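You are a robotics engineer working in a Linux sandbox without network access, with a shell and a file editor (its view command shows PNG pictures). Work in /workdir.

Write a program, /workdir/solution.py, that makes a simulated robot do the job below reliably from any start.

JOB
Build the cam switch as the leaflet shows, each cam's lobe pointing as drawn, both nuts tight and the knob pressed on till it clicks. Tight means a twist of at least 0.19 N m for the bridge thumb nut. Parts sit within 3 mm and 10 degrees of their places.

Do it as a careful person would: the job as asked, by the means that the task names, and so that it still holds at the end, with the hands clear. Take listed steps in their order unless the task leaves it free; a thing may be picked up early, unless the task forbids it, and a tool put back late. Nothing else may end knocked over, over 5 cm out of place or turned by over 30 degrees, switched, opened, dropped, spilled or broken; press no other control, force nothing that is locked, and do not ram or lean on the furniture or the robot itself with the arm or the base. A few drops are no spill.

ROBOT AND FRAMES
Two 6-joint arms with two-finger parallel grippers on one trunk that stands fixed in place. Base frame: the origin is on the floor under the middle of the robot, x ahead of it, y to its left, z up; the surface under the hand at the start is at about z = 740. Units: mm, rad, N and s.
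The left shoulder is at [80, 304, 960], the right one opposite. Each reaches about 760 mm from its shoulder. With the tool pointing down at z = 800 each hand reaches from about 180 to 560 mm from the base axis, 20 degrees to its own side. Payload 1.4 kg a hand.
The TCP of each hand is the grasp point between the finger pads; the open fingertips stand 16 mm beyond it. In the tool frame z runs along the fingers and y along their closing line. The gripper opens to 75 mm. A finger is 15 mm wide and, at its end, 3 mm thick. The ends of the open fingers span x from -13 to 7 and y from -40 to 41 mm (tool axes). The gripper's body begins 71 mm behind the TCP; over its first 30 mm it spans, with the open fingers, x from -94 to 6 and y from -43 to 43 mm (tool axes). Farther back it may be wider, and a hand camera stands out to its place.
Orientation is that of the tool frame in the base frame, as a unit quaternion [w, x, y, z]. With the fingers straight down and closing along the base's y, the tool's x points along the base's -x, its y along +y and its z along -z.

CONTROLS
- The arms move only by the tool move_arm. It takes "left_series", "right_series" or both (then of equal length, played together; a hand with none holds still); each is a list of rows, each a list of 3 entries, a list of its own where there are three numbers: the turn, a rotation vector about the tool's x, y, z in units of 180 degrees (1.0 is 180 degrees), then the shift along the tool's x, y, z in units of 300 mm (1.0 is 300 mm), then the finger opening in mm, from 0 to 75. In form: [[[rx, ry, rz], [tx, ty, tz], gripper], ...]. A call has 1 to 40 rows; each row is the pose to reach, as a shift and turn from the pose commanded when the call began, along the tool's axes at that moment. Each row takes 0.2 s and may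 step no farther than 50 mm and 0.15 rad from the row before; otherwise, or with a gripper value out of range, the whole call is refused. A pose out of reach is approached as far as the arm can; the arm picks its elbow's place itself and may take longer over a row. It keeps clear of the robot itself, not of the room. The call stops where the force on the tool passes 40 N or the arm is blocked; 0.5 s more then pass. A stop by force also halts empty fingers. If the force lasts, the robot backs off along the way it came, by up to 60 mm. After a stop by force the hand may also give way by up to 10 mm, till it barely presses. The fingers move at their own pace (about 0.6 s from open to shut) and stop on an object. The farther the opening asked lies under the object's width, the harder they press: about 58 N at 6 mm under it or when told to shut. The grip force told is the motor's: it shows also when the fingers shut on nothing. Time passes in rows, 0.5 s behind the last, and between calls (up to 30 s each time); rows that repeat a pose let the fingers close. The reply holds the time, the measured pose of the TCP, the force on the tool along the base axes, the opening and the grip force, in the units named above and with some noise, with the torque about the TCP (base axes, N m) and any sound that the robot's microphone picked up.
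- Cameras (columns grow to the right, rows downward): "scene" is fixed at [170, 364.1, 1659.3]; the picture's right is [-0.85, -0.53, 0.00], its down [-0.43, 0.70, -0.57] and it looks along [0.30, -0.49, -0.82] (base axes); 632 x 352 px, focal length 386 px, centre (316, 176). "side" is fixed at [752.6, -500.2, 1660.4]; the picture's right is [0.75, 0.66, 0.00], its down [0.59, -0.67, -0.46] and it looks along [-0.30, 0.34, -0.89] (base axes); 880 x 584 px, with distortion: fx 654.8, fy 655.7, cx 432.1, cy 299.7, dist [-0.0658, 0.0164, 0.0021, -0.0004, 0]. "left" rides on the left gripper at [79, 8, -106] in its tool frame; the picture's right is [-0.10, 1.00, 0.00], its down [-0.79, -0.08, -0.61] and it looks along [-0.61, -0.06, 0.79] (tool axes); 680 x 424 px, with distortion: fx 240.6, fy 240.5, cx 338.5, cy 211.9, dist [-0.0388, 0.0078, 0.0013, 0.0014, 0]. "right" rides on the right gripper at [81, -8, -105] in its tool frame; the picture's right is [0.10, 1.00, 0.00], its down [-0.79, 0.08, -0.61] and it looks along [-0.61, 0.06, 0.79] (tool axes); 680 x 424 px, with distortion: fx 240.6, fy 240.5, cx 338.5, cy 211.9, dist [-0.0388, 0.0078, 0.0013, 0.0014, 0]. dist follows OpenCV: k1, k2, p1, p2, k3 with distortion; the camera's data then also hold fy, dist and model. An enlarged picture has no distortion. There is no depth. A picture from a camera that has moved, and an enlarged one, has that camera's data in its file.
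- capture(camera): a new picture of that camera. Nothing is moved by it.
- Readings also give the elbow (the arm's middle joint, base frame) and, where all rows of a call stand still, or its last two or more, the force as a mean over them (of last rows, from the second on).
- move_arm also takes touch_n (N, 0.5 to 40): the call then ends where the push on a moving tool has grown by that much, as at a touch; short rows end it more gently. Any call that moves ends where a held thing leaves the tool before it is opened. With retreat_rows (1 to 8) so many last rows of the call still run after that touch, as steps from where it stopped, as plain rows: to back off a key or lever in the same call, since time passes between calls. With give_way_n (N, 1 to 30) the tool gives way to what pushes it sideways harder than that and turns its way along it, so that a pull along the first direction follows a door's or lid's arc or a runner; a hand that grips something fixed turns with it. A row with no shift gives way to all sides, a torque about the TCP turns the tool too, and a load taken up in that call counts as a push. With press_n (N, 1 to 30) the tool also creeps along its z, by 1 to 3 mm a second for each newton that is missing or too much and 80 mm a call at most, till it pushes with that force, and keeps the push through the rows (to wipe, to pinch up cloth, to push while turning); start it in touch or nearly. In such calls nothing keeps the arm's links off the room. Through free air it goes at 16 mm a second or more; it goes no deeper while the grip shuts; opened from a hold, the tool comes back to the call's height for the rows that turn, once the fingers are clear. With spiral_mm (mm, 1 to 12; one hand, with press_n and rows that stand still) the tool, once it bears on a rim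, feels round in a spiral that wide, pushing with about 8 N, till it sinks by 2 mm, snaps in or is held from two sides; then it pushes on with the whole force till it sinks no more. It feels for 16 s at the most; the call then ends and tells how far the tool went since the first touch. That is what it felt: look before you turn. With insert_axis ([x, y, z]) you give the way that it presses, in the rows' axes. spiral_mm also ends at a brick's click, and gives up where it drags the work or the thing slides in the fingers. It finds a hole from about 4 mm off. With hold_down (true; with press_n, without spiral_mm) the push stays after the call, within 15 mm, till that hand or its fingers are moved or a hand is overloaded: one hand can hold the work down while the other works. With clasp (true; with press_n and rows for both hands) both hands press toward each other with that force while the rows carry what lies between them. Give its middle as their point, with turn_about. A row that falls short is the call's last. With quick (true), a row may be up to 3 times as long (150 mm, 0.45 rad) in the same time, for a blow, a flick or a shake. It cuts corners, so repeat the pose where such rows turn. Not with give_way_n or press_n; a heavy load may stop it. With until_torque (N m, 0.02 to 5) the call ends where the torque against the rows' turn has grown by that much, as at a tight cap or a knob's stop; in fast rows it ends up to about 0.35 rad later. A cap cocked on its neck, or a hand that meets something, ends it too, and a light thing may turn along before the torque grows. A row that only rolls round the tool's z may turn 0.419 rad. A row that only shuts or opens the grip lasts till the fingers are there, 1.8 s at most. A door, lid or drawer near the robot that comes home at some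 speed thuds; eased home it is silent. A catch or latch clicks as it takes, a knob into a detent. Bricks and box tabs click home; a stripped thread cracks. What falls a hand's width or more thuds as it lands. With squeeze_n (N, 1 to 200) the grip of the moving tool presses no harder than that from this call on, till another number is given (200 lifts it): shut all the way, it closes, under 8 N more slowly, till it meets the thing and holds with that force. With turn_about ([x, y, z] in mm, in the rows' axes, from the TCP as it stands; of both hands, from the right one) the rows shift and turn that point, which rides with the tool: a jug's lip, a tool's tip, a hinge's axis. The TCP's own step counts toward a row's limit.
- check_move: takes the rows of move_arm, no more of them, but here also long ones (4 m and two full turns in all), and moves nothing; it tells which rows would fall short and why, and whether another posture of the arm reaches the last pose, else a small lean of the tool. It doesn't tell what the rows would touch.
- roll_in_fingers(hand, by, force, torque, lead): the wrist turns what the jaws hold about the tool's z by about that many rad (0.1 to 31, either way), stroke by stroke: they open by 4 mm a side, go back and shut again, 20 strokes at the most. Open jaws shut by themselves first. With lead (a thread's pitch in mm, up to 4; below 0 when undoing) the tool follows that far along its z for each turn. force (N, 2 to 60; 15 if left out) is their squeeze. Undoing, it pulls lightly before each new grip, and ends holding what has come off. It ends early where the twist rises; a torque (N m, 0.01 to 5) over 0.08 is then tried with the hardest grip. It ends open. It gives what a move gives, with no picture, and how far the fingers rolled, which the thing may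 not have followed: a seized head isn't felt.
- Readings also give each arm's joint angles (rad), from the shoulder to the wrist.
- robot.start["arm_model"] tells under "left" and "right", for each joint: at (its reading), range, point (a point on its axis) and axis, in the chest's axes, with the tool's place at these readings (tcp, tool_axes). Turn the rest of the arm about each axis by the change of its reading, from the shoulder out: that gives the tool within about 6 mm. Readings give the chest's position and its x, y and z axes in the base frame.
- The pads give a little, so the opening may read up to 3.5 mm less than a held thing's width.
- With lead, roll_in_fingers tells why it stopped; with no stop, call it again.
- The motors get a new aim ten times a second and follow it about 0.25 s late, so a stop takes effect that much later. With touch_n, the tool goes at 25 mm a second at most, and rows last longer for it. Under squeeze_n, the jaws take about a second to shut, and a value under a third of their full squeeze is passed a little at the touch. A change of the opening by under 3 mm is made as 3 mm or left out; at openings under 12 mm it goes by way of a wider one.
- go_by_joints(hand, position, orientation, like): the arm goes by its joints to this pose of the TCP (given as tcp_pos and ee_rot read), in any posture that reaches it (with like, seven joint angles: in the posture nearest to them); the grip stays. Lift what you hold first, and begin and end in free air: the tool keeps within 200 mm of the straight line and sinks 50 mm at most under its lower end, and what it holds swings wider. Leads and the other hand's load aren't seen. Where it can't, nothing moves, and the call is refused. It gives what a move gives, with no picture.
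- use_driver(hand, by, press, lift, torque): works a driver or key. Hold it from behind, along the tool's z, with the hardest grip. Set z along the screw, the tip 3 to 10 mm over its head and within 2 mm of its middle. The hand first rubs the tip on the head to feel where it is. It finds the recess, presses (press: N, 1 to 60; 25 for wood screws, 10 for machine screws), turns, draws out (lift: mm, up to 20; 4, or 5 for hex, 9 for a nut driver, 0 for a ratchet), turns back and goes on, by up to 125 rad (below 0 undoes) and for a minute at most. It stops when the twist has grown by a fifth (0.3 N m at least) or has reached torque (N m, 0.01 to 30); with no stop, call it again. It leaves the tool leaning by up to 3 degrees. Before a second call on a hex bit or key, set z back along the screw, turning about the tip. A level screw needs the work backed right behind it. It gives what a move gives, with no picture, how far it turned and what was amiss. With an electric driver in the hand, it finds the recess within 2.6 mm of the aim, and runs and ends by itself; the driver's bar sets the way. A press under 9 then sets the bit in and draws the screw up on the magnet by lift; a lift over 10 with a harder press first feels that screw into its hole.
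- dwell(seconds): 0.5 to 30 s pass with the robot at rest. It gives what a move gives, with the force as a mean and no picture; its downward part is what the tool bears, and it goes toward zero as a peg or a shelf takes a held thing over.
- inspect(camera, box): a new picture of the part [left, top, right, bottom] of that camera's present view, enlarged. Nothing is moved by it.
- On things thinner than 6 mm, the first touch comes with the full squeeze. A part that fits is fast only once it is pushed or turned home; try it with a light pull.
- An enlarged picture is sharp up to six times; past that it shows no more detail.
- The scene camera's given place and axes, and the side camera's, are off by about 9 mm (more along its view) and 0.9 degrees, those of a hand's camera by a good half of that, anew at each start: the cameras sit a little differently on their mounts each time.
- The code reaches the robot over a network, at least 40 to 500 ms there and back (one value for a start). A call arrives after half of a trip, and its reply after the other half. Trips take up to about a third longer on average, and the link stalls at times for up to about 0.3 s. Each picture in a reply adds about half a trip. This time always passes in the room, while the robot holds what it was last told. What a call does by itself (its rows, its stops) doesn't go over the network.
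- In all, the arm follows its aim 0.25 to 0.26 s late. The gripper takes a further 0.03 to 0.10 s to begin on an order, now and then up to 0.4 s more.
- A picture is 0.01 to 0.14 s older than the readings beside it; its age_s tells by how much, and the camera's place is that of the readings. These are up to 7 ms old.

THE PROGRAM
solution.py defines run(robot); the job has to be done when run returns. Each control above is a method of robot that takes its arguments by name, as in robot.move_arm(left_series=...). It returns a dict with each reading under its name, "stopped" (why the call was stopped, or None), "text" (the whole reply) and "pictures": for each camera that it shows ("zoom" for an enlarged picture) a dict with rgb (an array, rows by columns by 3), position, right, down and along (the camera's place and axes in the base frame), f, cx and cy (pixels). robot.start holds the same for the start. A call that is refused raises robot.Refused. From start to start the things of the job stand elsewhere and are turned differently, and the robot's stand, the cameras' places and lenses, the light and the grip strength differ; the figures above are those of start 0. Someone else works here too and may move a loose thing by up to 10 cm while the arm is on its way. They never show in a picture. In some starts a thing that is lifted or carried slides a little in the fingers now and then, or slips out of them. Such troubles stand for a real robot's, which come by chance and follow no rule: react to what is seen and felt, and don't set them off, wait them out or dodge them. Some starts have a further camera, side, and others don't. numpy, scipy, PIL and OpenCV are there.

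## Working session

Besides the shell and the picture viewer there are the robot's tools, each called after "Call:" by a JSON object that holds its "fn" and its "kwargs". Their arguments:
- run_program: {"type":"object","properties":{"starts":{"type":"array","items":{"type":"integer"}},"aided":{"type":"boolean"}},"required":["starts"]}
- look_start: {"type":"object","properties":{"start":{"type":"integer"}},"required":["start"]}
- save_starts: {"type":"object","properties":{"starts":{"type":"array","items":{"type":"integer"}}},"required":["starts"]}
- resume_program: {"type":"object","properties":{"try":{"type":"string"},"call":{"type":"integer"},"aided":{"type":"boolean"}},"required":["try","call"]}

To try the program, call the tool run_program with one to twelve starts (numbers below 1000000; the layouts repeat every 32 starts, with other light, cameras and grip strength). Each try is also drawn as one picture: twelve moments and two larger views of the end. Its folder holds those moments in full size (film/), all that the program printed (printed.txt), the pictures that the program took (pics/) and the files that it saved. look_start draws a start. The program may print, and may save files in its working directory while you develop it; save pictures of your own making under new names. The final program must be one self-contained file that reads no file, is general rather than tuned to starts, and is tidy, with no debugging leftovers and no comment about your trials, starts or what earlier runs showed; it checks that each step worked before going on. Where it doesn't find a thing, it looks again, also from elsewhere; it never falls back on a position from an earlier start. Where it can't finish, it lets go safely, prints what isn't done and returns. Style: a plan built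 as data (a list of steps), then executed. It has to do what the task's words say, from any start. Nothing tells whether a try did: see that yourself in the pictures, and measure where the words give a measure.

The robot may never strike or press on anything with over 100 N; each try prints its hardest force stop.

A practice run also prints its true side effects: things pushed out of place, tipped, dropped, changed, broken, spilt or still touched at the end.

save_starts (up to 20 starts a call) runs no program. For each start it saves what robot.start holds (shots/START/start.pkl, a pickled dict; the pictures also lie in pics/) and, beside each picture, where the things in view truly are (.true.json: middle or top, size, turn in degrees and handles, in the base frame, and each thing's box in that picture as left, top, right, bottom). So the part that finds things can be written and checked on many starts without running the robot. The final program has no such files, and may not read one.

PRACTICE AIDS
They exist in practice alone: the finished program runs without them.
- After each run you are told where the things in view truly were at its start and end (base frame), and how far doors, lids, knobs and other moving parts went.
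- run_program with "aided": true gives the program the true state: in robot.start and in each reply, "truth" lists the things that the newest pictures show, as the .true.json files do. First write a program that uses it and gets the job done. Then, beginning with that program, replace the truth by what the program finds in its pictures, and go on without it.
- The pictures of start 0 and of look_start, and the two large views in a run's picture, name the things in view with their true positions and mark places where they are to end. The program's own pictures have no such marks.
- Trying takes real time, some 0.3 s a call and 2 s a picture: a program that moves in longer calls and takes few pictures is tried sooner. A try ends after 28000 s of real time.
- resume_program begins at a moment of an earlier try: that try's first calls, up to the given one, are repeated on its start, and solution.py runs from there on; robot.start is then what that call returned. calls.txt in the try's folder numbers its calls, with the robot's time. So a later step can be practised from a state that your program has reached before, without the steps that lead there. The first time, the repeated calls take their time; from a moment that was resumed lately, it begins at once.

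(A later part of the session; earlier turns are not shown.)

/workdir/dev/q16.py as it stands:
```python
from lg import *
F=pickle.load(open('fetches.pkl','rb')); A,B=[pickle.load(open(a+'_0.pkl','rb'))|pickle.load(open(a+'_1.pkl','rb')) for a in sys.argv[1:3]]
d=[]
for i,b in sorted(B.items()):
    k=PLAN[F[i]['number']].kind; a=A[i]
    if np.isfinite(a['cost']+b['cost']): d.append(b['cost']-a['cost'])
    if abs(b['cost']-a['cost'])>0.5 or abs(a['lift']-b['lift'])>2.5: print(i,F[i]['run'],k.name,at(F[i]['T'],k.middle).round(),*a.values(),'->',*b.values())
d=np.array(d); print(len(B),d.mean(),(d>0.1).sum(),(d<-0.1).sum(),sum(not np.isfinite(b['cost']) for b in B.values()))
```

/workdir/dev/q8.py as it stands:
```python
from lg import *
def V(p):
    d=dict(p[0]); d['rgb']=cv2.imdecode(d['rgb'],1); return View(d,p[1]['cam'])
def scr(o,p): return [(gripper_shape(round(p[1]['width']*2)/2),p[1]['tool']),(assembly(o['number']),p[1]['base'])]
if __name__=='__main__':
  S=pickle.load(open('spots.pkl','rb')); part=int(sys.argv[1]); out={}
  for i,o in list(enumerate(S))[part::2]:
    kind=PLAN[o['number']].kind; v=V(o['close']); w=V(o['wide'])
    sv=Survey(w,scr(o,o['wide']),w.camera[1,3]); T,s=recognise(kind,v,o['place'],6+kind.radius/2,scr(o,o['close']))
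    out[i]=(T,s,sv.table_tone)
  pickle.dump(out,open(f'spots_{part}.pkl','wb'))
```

View /workdir/v/m.png

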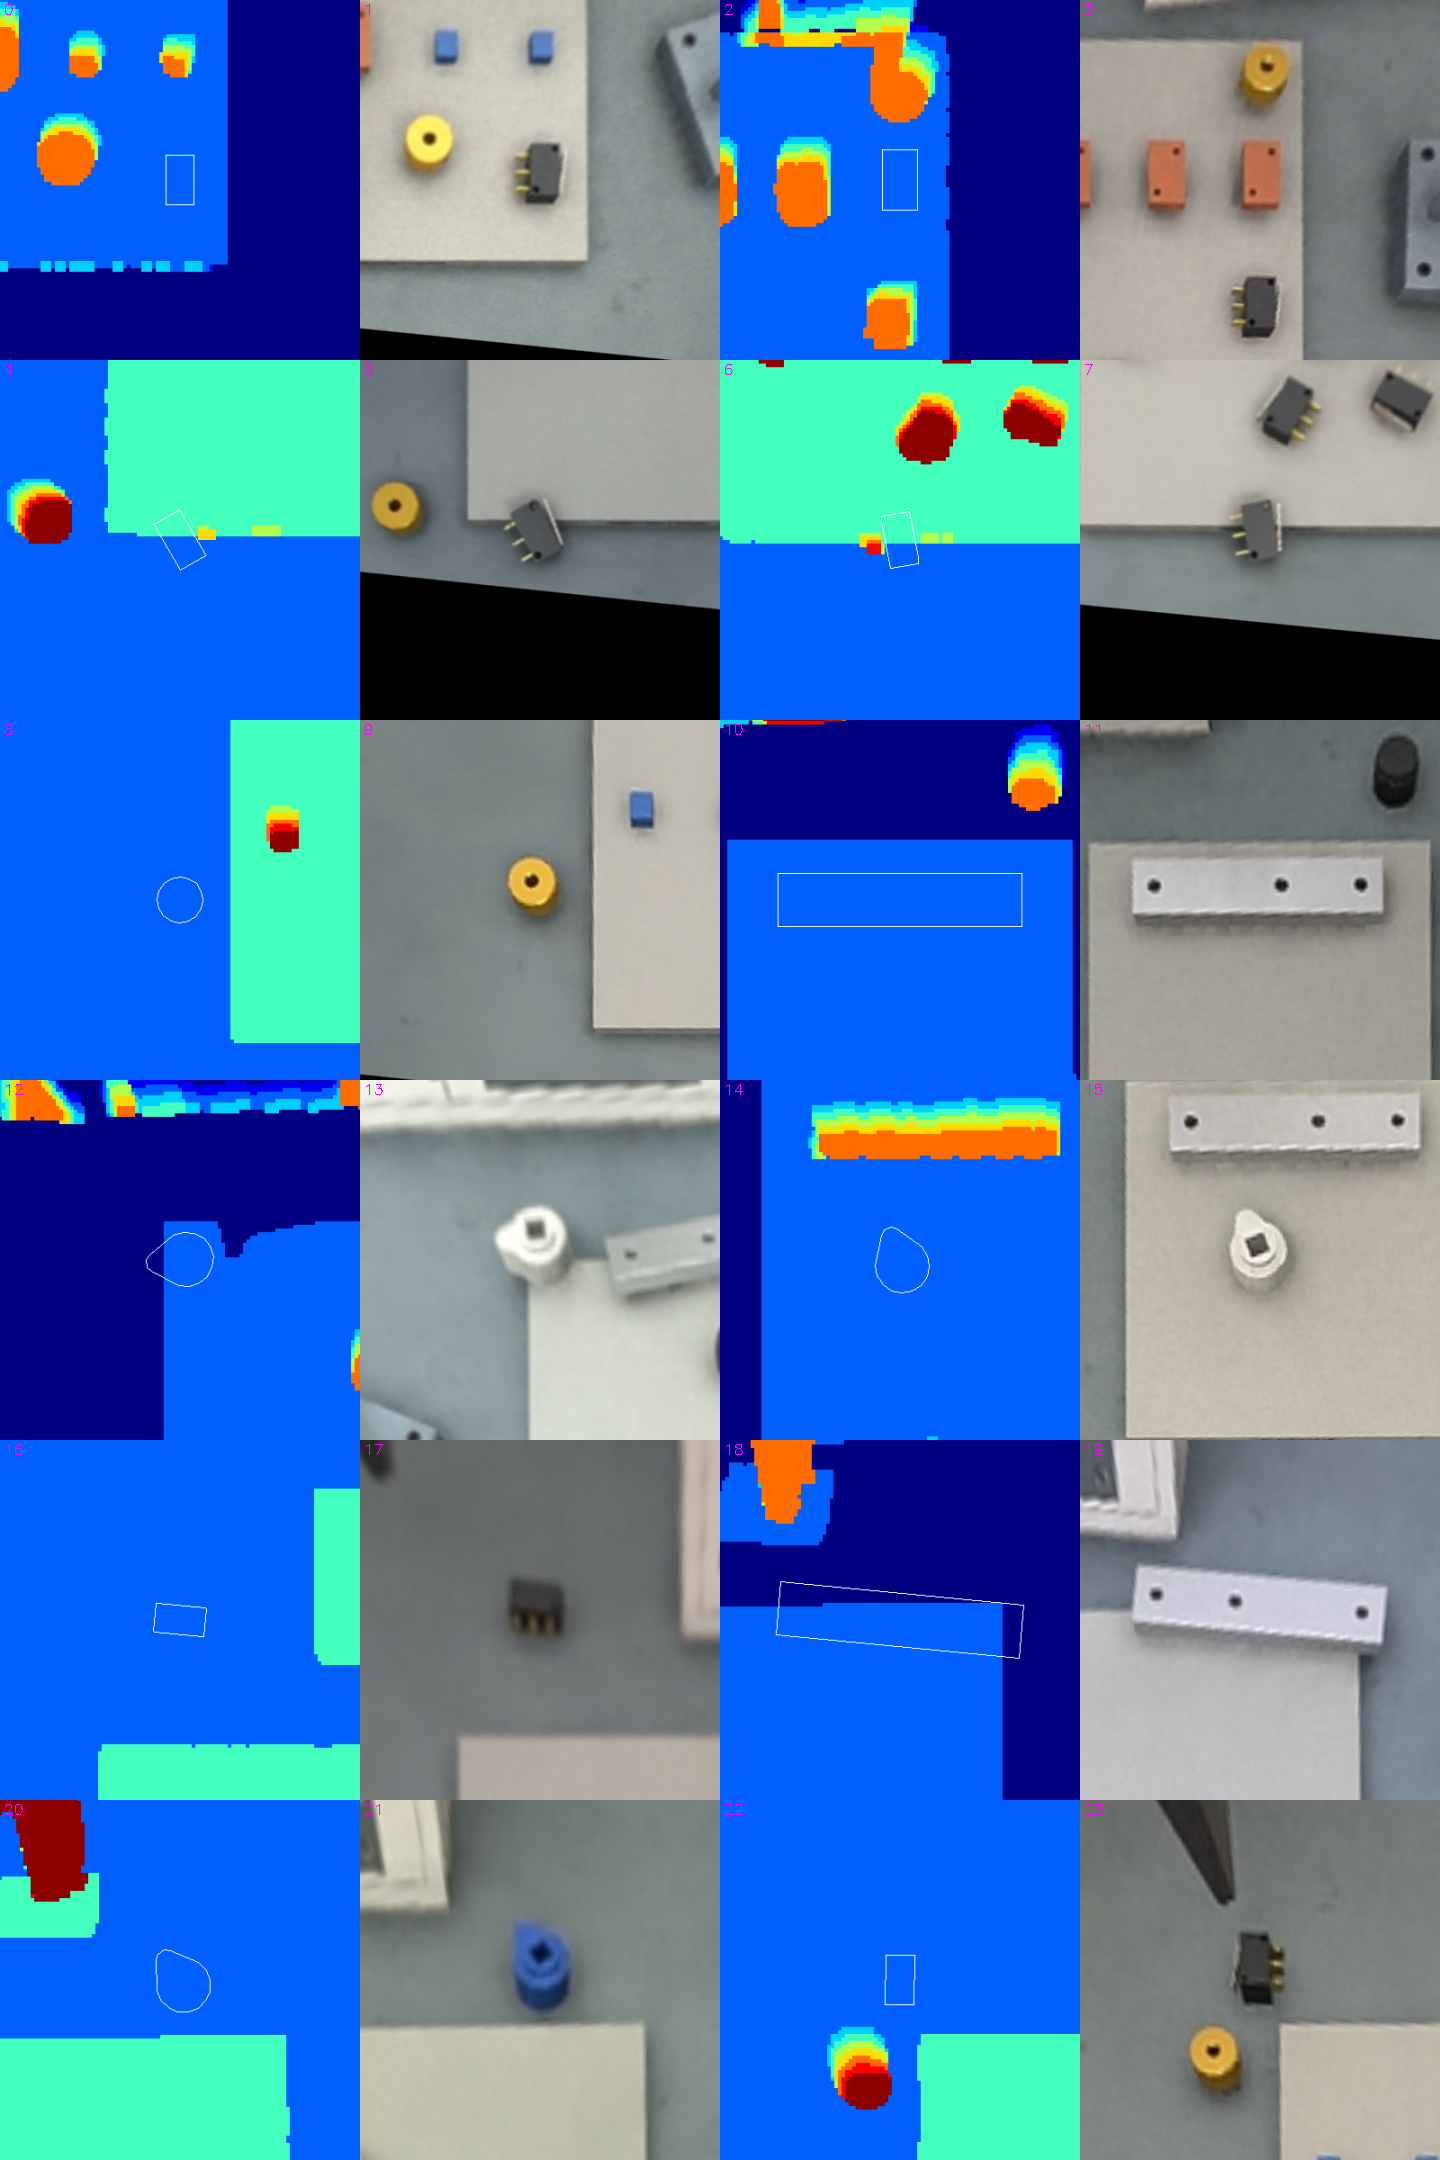

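```bash
cd /workdir/dev; export OMP_NUM_THREADS=1 OPENBLAS_NUM_THREADS=1; (python3 q13.py ge 0 & python3 q13.py ge 1; wait) 2>&1 | tail; python3 q16.py ga ge | grep -v "start84 bridge\|start116 bridge"
```

```text
12 031_start52 bridge [ 656. -341.  742.] left inf 0 0 0.0 179 -2.53 -119 -> right 5.93 0 5 4.9 42 0.26 41
13 031_start52 bridge [ 653. -339.  741.] right 7.36 3 4 6.5 48 0.31 30 -> right 6.22 0 8 5.1 42 0.29 44
14 031_start52 bridge [ 658. -335.  745.] left inf 0 0 0.0 179 -2.53 -118 -> right 5.67 0 5 4.3 43 0.27 40
62 033_start55 barrier [540. 229. 754.] left 4.43 0 1 2.8 12 0.33 107 -> left 1.13 0 0 3.2 23 0.31 85
63 033_start55 switch [415. 323. 751.] left 4.86 2 3 6.1 33 0.13 70 -> left 3.23 0 0 6.1 12 0.4 150
64 033_start55 red cam [466. -72. 754.] left 2.21 0 0 5.8 30 0.16 76 -> left 1.52 0 0 2.4 30 0.17 72
66 033_start55 switch [470. 230. 749.] left 6.95 4 1 3.7 24 0.54 86 -> left 0.3 0 0 3.1 23 0.51 87
70 033_start55 blue cam [ 563. -253.  747.] right 2.45 0 0 5.4 24 0.46 85 -> right 2.58 0 0 2.3 24 0.45 82
75 033_start55 bridge [ 592. -135.  750.] left inf 0 0 0.0 179 -1.0 -118 -> right 3.7 2 0 5.0 25 0.19 146
86 033_start56 switch [481. 227. 750.] left 1.85 4 0 3.3 11 0.24 147 -> left 0.35 0 0 2.6 11 0.42 146
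96 033_start57 switch [432. 161. 752.] right 0.56 0 0 0.0 29 0.24 95 -> right 1.49 0 0 5.1 29 0.25 100
160 033_start75 thumb nut [647. 116. 748.] left 3.22 0 0 4.2 39 0.24 56 -> left 3.16 0 0 0.0 37 0.21 57
188 033_start78 switch [559. 560. 745.] left 4.28 2 3 6.1 25 0.23 86 -> left 3.78 2 2 5.3 15 0.16 142
210 033_start81 thumb nut [435. 351. 753.] left 0.46 0 0 3.7 23 0.42 87 -> left 0.46 0 0 0.0 23 0.37 83
211 033_start81 thumb nut [627. 193. 752.] left 1.79 0 0 5.0 29 0.28 76 -> left 1.39 0 0 0.0 29 0.28 71
214 033_start82 switch [432. 222. 749.] left 11.86 1 1 3.5 47 0.03 67 -> left 6.99 1 0 7.1 28 0.27 89
237 033_start84 blue cam [ 461. -342.  751.] right 0.96 0 1 4.0 11 0.4 128 -> right 0.96 0 1 1.4 11 0.41 125
264 035_start59 switch [419. 170. 756.] right 0.65 0 0 0.0 28 0.33 103 -> right 1.58 0 0 4.4 28 0.35 107
272 035_start60 switch [418. 215. 748.] left 3.96 0 0 6.2 28 0.23 77 -> left 3.17 0 0 3.7 8 0.53 133
274 035_start60 barrier [548. 284. 755.] left 1.78 0 0 3.6 29 0.3 68 -> left 2.39 0 1 3.3 25 0.63 77
275 035_start60 switch [439. 308. 752.] left 2.86 1 0 7.2 31 0.34 72 -> left 1.19 0 0 3.5 30 0.51 70
279 035_start60 blue cam [ 441. -321.  755.] right 2.11 0 2 7.8 29 0.2 75 -> right 1.24 0 2 2.3 29 0.2 69
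304 035_start62 switch [425. 288. 752.] left 2.8 0 0 5.0 23 0.6 140 -> left 3.28 2 0 1.4 11 0.53 130
322 035_start63 switch [419. 138. 752.] left 2.56 0 0 0.0 25 0.46 111 -> left 2.99 0 0 3.8 25 0.46 115
331 035_start63 switch [600. 295. 743.] left 3.71 4 0 5.2 11 0.06 134 -> left 3.2 1 0 4.0 8 0.23 116
342 035_start64 red cam [ 475. -304.  753.] right 0.79 2 0 5.2 20 0.57 94 -> right 0.0 0 0 1.9 18 0.69 93
358 035_start65 red cam [ 477. -140.  755.] right 2.36 0 1 2.3 24 0.65 78 -> left 1.92 1 0 5.5 32 0.14 65
395 035_start67 yellow cam [ 536. -239.  751.] right 3.14 0 1 3.5 14 0.39 154 -> right 3.14 0 1 0.3 14 0.38 151
407 035_start68 switch [416. 290. 748.] left 5.21 0 0 5.6 24 0.27 88 -> left 4.28 0 0 0.3 7 0.66 116
418 035_start68 bridge [ 475. -366.  745.] left inf 0 0 0.0 179 -2.44 -112 -> right 4.53 0 0 3.3 6 0.61 113
419 035_start68 bridge [ 476. -366.  744.] left inf 0 0 0.0 179 -2.44 -111 -> right 4.53 0 1 3.3 6 0.53 113
421 035_start68 bridge [ 465. -354.  744.] left inf 0 0 0.0 179 -0.94 -112 -> right 4.47 0 0 1.8 1 0.54 121
441 035_start70 thumb nut [631.  84. 752.] left 3.28 0 0 5.2 35 0.23 59 -> left 3.12 0 0 2.0 41 0.33 42
461 037_start104 red cam [435. -95. 754.] right 4.26 0 0 3.6 6 0.61 119 -> right 3.61 0 0 2.7 42 0.52 44
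463 037_start104 switch [456. 274. 751.] left 3.76 0 2 3.3 24 0.48 87 -> left 3.16 0 2 3.3 24 0.48 87
466 037_start104 switch [478. 225. 750.] left 3.53 4 3 4.5 24 0.68 90 -> left 2.77 0 3 2.8 18 0.66 100
507 037_start118 barrier [552. 232. 754.] left 1.76 0 0 3.3 23 0.39 83 -> left 0.96 0 0 3.3 23 0.39 83
514 037_start118 knob [ 645. -302.  748.] right 1.8 0 0 5.0 30 0.13 81 -> right 0.97 0 0 0.0 30 0.18 76
515 037_start118 knob [ 645. -302.  748.] right 1.81 0 0 5.0 30 0.13 81 -> right 1.67 4 0 0.9 30 0.18 79
517 037_start88 switch [429. 307. 758.] left 0.55 0 0 0.0 25 0.26 140 -> left 0.94 0 0 5.0 25 0.26 145
526 037_start88 switch [482. 227. 751.] left 1.79 4 0 2.3 5 0.2 137 -> left 0.33 0 0 2.6 11 0.42 144
534 037_start89 switch [431. 161. 752.] right 0.56 0 0 0.4 28 0.24 93 -> right 1.48 0 0 5.0 28 0.25 97
535 037_start89 red cam [ 483. -221.  753.] right 0.74 0 0 6.8 24 0.53 89 -> right 0.16 0 0 2.3 24 0.53 84
550 037_start90 switch [431. 289. 751.] left 5.45 1 2 6.3 20 0.65 96 -> left 0.09 0 0 2.6 12 0.6 107
599 037_start95 switch [418. 137. 752.] left 2.56 0 0 0.0 25 0.45 121 -> left 2.96 0 0 3.9 25 0.45 125
667 -0.07326656394453004 22 53 2
```

```bash
cd /workdir && ls dev src && cat dev/build.sh && cat dev/final.py && wc -l src/*
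```

```text
dev:
a1.py
a2.py
a3.py
a4.py
a5.py
a6.py
b1.py
b2.py
b3.py
b4.py
b5.py
b6.py
b7.py
b8.py
b9.py
ba.py
base0.pkl
base1.pkl
bridges.pkl
build.sh
c1.py
c2.py
c3.py
cal12.pkl
cal13.pkl
d1.py
d2.py
d3.py
e1.py
e2.py
e3.py
e4.py
e5.py
ed.py
entries.pkl
ex_base.py
f1.py
f2.py
f3.py
f4.py
f5.py
f6.py
fetches.pkl
final.py
final_036.py
final_037.py
fing.pkl
g1.py
g2.py
g3.py
g3_0.pkl
g3_1.pkl
g4.py
ga_0.pkl
ga_1.pkl
gb_0.pkl
gb_1.pkl
gc_0.pkl
gc_1.pkl
gd_0.pkl
gd_1.pkl
ge_0.pkl
ge_1.pkl
grips.pkl
h1.py
h10.py
h11.py
h12.py
h13.py
h14.py
h15.py
h16.py
h17.py
h18.py
h19.py
h2.py
h20.py
h21.py
h22.py
h3.py
h4.py
h5.py
h6.py
h7.py
h8.py
h9.py
k1.py
kin.py
leaf.py
lg.py
logs.py
mbase.py
mkres.py
mont.py
mparts.py
n1.py
n2.py
n3.py
n4.py
n5.py
n6.py
old_nut_exp.py
p1.py
p2.py
p3.py
parts0.pkl
q1.py
q10.py
q11.py
q12.py
q13.py
q14.py
q15.py
q16.py
q17.py
q18.py
q2.py
q3.py
q4.py
q5.py
q6.py
q7.py
q8.py
q9.py
rec.py
s1.py
s2.py
sends.pkl
sol.py
spots.pkl
spots_0.pkl
spots_1.pkl
src_031
src_033
src_035
src_036
src_037
st.py
stat.py
t.sh
truth.py
vis.py
x_exp.py
x_lim.py
x_main.py
x_pulse.py
x_res.py
x_survey.py

src:
10_geom.py
20_vision.py
25_shapes.py
27_kinds.py
30_chain.py
40_hand.py
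50_calib.py
60_find.py
70_grips.py
80_build.py
90_plan.py
#!/bin/bash
cd /workdir; cat src/*.py > dev/sol.py; cat dev/sol.py "$@" > solution.py; python3 -c "import ast;ast.parse(open('solution.py').read())"
import glob,re,ast,builtins
parts=[]
for f in sorted(glob.glob('/workdir/src/*.py')):
    parts.append(''.join(l for l in open(f) if not re.match(r'\s*trace\(',l)).strip('\n'))
s='\n\n\n'.join(parts)+'\n'
s=s.replace('\n\n\n# How far each joint','\n\n\n# How far each joint')
t=ast.parse(s); assert 'trace' not in s
open('/workdir/solution.py','w').write(s)
# unused names
loads={n.id for n in ast.walk(t) if isinstance(n,ast.Name) and isinstance(n.ctx,ast.Load)}|{n.attr for n in ast.walk(t) if isinstance(n,ast.Attribute) and isinstance(n.ctx,ast.Load)}
defs=set()
for n in ast.walk(t):
    if isinstance(n,(ast.FunctionDef,ast.ClassDef)): defs.add(n.name)
    if isinstance(n,ast.Name) and isinstance(n.ctx,ast.Store): defs.add(n.id)
    if isinstance(n,ast.Attribute) and isinstance(n.ctx,ast.Store): defs.add(n.attr)
    if isinstance(n,ast.alias): defs.add(n.asname or n.name)
print('unused',sorted(defs-loads))
for f in ast.walk(t):
    if isinstance(f,ast.FunctionDef):
        L={n.id for n in ast.walk(f) if isinstance(n,ast.Name) and isinstance(n.ctx,ast.Load)}
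        S={n.id for n in ast.walk(f) if isinstance(n,ast.Name) and isinstance(n.ctx,ast.Store)}|{a.arg for a in f.args.args}
        if S-L-{'_','self'}: print(f.name,'unused local',S-L-{'_','self'})
args={a.arg for n in ast.walk(t) if isinstance(n,ast.arguments) for a in n.args+n.kwonlyargs+[x for x in (n.vararg,n.kwarg) if x]}|{h.name for h in ast.walk(t) if isinstance(h,ast.ExceptHandler)}
print('undefined',{n.id for n in ast.walk(t) if isinstance(n,ast.Name)}-defs-args-set(dir(builtins)))
print(len(s.splitlines()),'lines, longest',max(map(len,s.splitlines())))
  122 src/10_geom.py
  286 src/20_vision.py
  143 src/25_shapes.py
  132 src/27_kinds.py
   61 src/30_chain.py
  263 src/40_hand.py
  106 src/50_calib.py
  150 src/60_find.py
  227 src/70_grips.py
  443 src/80_build.py
   39 src/90_plan.py
 1972 total
```

```bash
cd /workdir && diff -r dev/src_037 src; cat dev/x_main.py dev/x_lim.py dev/rec.py
```

```text
diff -r dev/src_037/27_kinds.py src/27_kinds.py
19c19
<     askew: int = 0  # how many of the last jaws meet it askew, so that it swings round into the first
---
>     swings: bool = False  # whether jaws that meet it askew swing it round into the first ones at that middle
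56c56,58
<         return np.r_[:2 * (len(self.jaws) - self.askew), [0, 1] * self.askew].astype(int)
---
>         middles = [jaw[0] for jaw in self.jaws]
>         jaws = [middles.index(middle) for middle in middles] if self.swings else range(len(middles))
>         return np.array([2 * jaw + side for jaw in jaws for side in (0, 1)])
60c62
<         skew = wrapped(2 * heading(grip[:3, 1]) - 180) / 2 if self.askew else 0
---
>         skew = wrapped(2 * heading(grip[:3, 1]) - 180) / 2 if self.swings else 0
120,122c122,125
<               [((x, 0, 3.85), ALONG_Y, 29.7, 3.85, cost) for x, cost in ((-12, 0), (12, 0.1), (-33, 0.6), (33, 0.6))]
<               + [((-12, 0, 3.85), rz(skew), 44, 3.85, 2.5) for skew in (-32, 32)],
<               pose([(0, 0, 0), (0, 0, 7.7)], rx([0, 180])), [(rx(0), 12)], askew=2)
---
>               [((x, 0, 3.85), rz(skew), width, 3.85, cost + more)
>                for skew, width, more in ((0, 29.7, 0), (-32, 44, 2.5), (32, 44, 2.5), (-45, 57, 3.5), (45, 57, 3.5))
>                for x, cost in ((-12, 0), (12, 0.1), (-33, 0.6), (33, 0.6))],
>               pose([(0, 0, 0), (0, 0, 7.7)], rx([0, 180])), [(rx(0), 12)], swings=True)
diff -r dev/src_037/60_find.py src/60_find.py
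21a22,30
> def rectangles(mask, known):
>     """A mask of rectangular things, filled in where it is not known."""
>     solid = ndimage.binary_closing(ndimage.binary_opening(mask & known, np.ones((4, 4))), np.ones((9, 9)))
>     whole = np.zeros(mask.shape, np.uint8)
>     for outline in cv2.findContours(np.uint8(solid), cv2.RETR_EXTERNAL, cv2.CHAIN_APPROX_SIMPLE)[0]:
>         cv2.fillConvexPoly(whole, cv2.boxPoints(cv2.minAreaRect(outline)).round().astype(np.int32), 1)
>     return (whole > 0) & (mask | ~known)
> 
> 
73c82
<     def heights(self, without=None):
---
>     def heights(self, without):
76,79c85,90
<         contrast = bright - cv2.medianBlur(np.uint8(np.clip(bright * 100 + 128, 0, 255)), 61) / 100 + 1.28
<         bare = (np.abs(green) < 0.07) & (warm > -0.1) & (warm < 0.24) & (bright > -0.6) & (contrast > -0.33)
<         bare &= (contrast < 0.09) | ((warm > 0.1) & (bright < 0.38))
<         unknown = self.hidden | (silhouette(self.view, *without, 3) if without else False)
---
>         unknown = self.hidden | silhouette(self.view, *without, 3)
>         usual, usual_without = (cv2.medianBlur(np.uint8(np.clip(image * 100 + 128, 0, 255)), 61) / 100 - 1.28
>                                 for image in (bright, bright * ~unknown))
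>         darkest = np.maximum(np.minimum(usual, usual_without) - 0.33, -0.6)
>         brightest = np.where(warm > 0.1, ndimage.maximum_filter(usual, 61) + 0.07, usual + 0.09)
>         bare = (np.abs(green) < 0.07) & (warm > -0.1) & (warm < 0.24) & (bright > darkest) & (bright < brightest)
81,84c92,93
<         bare &= ~ndimage.binary_dilation(thing, iterations=3)
<         nearest = ndimage.distance_transform_edt(~bare | unknown, return_distances=False, return_indices=True)
<         board = ndimage.binary_opening((warm > 0.075)[tuple(nearest)], np.ones((9, 9)))
<         ground = BOARD * (self.flat(board, BOARD) > 0.5)
---
>         bare &= ~ndimage.binary_dilation(thing, iterations=3) & ~unknown
>         ground = BOARD * rectangles(self.flat(warm, BOARD) > 0.075, self.flat(bare, BOARD) > 0.5)
diff -r dev/src_037/70_grips.py src/70_grips.py
91a92,98
> def knocks(hand, kind, T, surroundings):
>     """Whether a part at pose T would swing against something as the fingers shut, by spin and row of the grips."""
>     foot, swings = kind.foot(T), kind.grips[:, 0] @ inv(kind.grips[kind.held_as, 0])
>     corners = np.array([[at(spun @ swing, kind.shape.corners) for swing in swings] for spun in T @ kind.spins])
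>     return floor_round(hand, foot, surroundings)(corners).max(-1) > foot[2] + 12
> 
> 
184a192,193
>         if self.kind.swings:
>             later = later + 1.5 * knocks(hand, self.kind, T, surroundings)[:, None, :, None]
def state_of(b): return dict(number=b.number,hands=[{k:v for k,v in vars(h).items() if k not in('robot','chain','lens','reply')}|{'reply':{k:v for k,v in h.reply.items() if k not in('pictures','arm_model')}} for h in b.hands],
    more={k:v for k,v in vars(b).items() if k not in('robot','setbacks','hands','route','number','placer')},placer=b.placer and b.hands.index(b.placer))
BUILDER=[]
def note_state(**kw):
    if BUILDER: REC[0].note(state=state_of(BUILDER[0])|kw,**kw)
_do=Builder.do_step
class Done(BaseException): pass
def _stepped(self,*a):
    r=REC[0]; note_state(step=self.number); r.tag=f's{self.number}'; trace('=== step',self.number,self.kind.name)
    if self.number>=LIMIT: raise Done
    _do(self,*a); r.save()
Builder.do_step=_stepped
_fol=Hand.follow
def _followed(self,*a,**k):
    _fol(self,*a,**k); note_state(midstep=True)
KEEP=[]
_att=Builder.attempt
def _attempt(self,a):
    if KEEP and (k:=KEEP.pop()): self.rest,self.last_seen,self.placer=k
    return _att(self,a)
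Builder.attempt=_attempt
Hand.follow=_followed
def signature(r):
    return np.array(r['left_tcp_pos']+r['right_tcp_pos'] if isinstance(r.get('left_tcp_pos'),list) else np.r_[r['left_tcp_pos'],r['right_tcp_pos']]) if 'left_tcp_pos' in r else np.tile(r['pictures']['zoom']['position'],2)
RES=None; EXPERIMENT=None
def main(robot):
    global calibrate
    robot.tag='calib'
    if 'arm_model' not in robot.start or (RES and robot.start.get('clock')!=0):
        import base64,zlib
        items=pickle.loads(zlib.decompress(base64.b64decode(RES)))
        sig,n,start,state=min(items,key=lambda it:norm(it[0]-signature(robot.start)))
        print('resumed at',n,'sig miss',norm(sig-signature(robot.start)))
        for p in start['pictures'].values(): p['rgb']=np.zeros(p['rgb'],np.uint8)
        robot.start=start; robot.n=n
        b=Builder(robot); b.number=state['number']; vars(b).update(state.get('more',{}))
        for h,s in zip(b.hands,state['hands']): vars(h).update(s)
        calibrate=lambda *a:None
        if state.get('placer') is not None: b.placer=b.hands[state['placer']]
        KEEP.append((b.rest,b.last_seen,b.placer) if state.get('midstep') else None)
    else: b=Builder(robot)
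    BUILDER.append(b)
    try: EXPERIMENT(b) if EXPERIMENT else b.build()
    except Done: pass
LIMIT=99

# ======== dev only
import pickle, time, traceback
np.set_printoptions(precision=2,suppress=True,linewidth=220)
class Rec:
    def __init__(s,robot): s.r=robot; s.start=robot.start; s.Refused=robot.Refused; s.log=[]; s.tag=''; s.n=0; s.clock=0; s.saved=False
    def __getattr__(s,n):
        def f(**kw):
            r=getattr(s.r,n)(**kw); d=dict(r); s.n+=1; s.clock=r.get('clock',s.clock); d['n']=s.n
            d['pictures']={c:{k:(cv2.imencode('.jpg',v,[1,96,cv2.IMWRITE_JPEG_SAMPLING_FACTOR,cv2.IMWRITE_JPEG_SAMPLING_FACTOR_444])[1] if k=='rgb' else v) for k,v in p.items()} for c,p in r.get('pictures',{}).items()}
            s.log.append((s.tag,n,kw,d)); return r
        return f
    def note(s,**kw): s.log.append((s.tag,'note',kw,{'n':s.n}))
    def save(s):
        with open('log.pkl','ab') as f: pickle.dump((None if s.saved else s.start,s.log),f)
        s.saved=True; s.log=[]
def run(robot):
    robot=Rec(robot); REC.append(robot); t=time.time()
    try: main(robot)
    except Exception: traceback.print_exc(file=__import__('sys').stdout)
    finally: robot.save(); print('real',round(time.time()-t),'cpu',round(time.process_time()),'MB',__import__('resource').getrusage(0).ru_maxrss//1024)
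def trace(*a):
    with open('trace.txt','a') as f: print(f'[{REC[0].n if REC else 0} {REC[0].clock if REC else 0:.0f}]',*[round(float(x),2) if isinstance(x,(float,np.floating)) else x for x in a],file=f)
REC=[]
_send=Hand.send
def _logged(self,aims,openings=None,**o):
    q0=self.q; ok=_send(self,aims,openings,**o)
    if REC: REC[0].note(send=self.side,q0=q0,aims=np.array(aims),q1=self.q,ok=ok,tool=self.tool)
    return ok
Hand.send=_logged
_look=Hand.look
def _looked(self,points):
    v=_look(self,points)
    if REC: REC[0].note(look=self.side,cam=v.camera,tool=self.tool,width=self.width,base=self.base,grip=self.grip)
    return v
Hand.look=_looked
```

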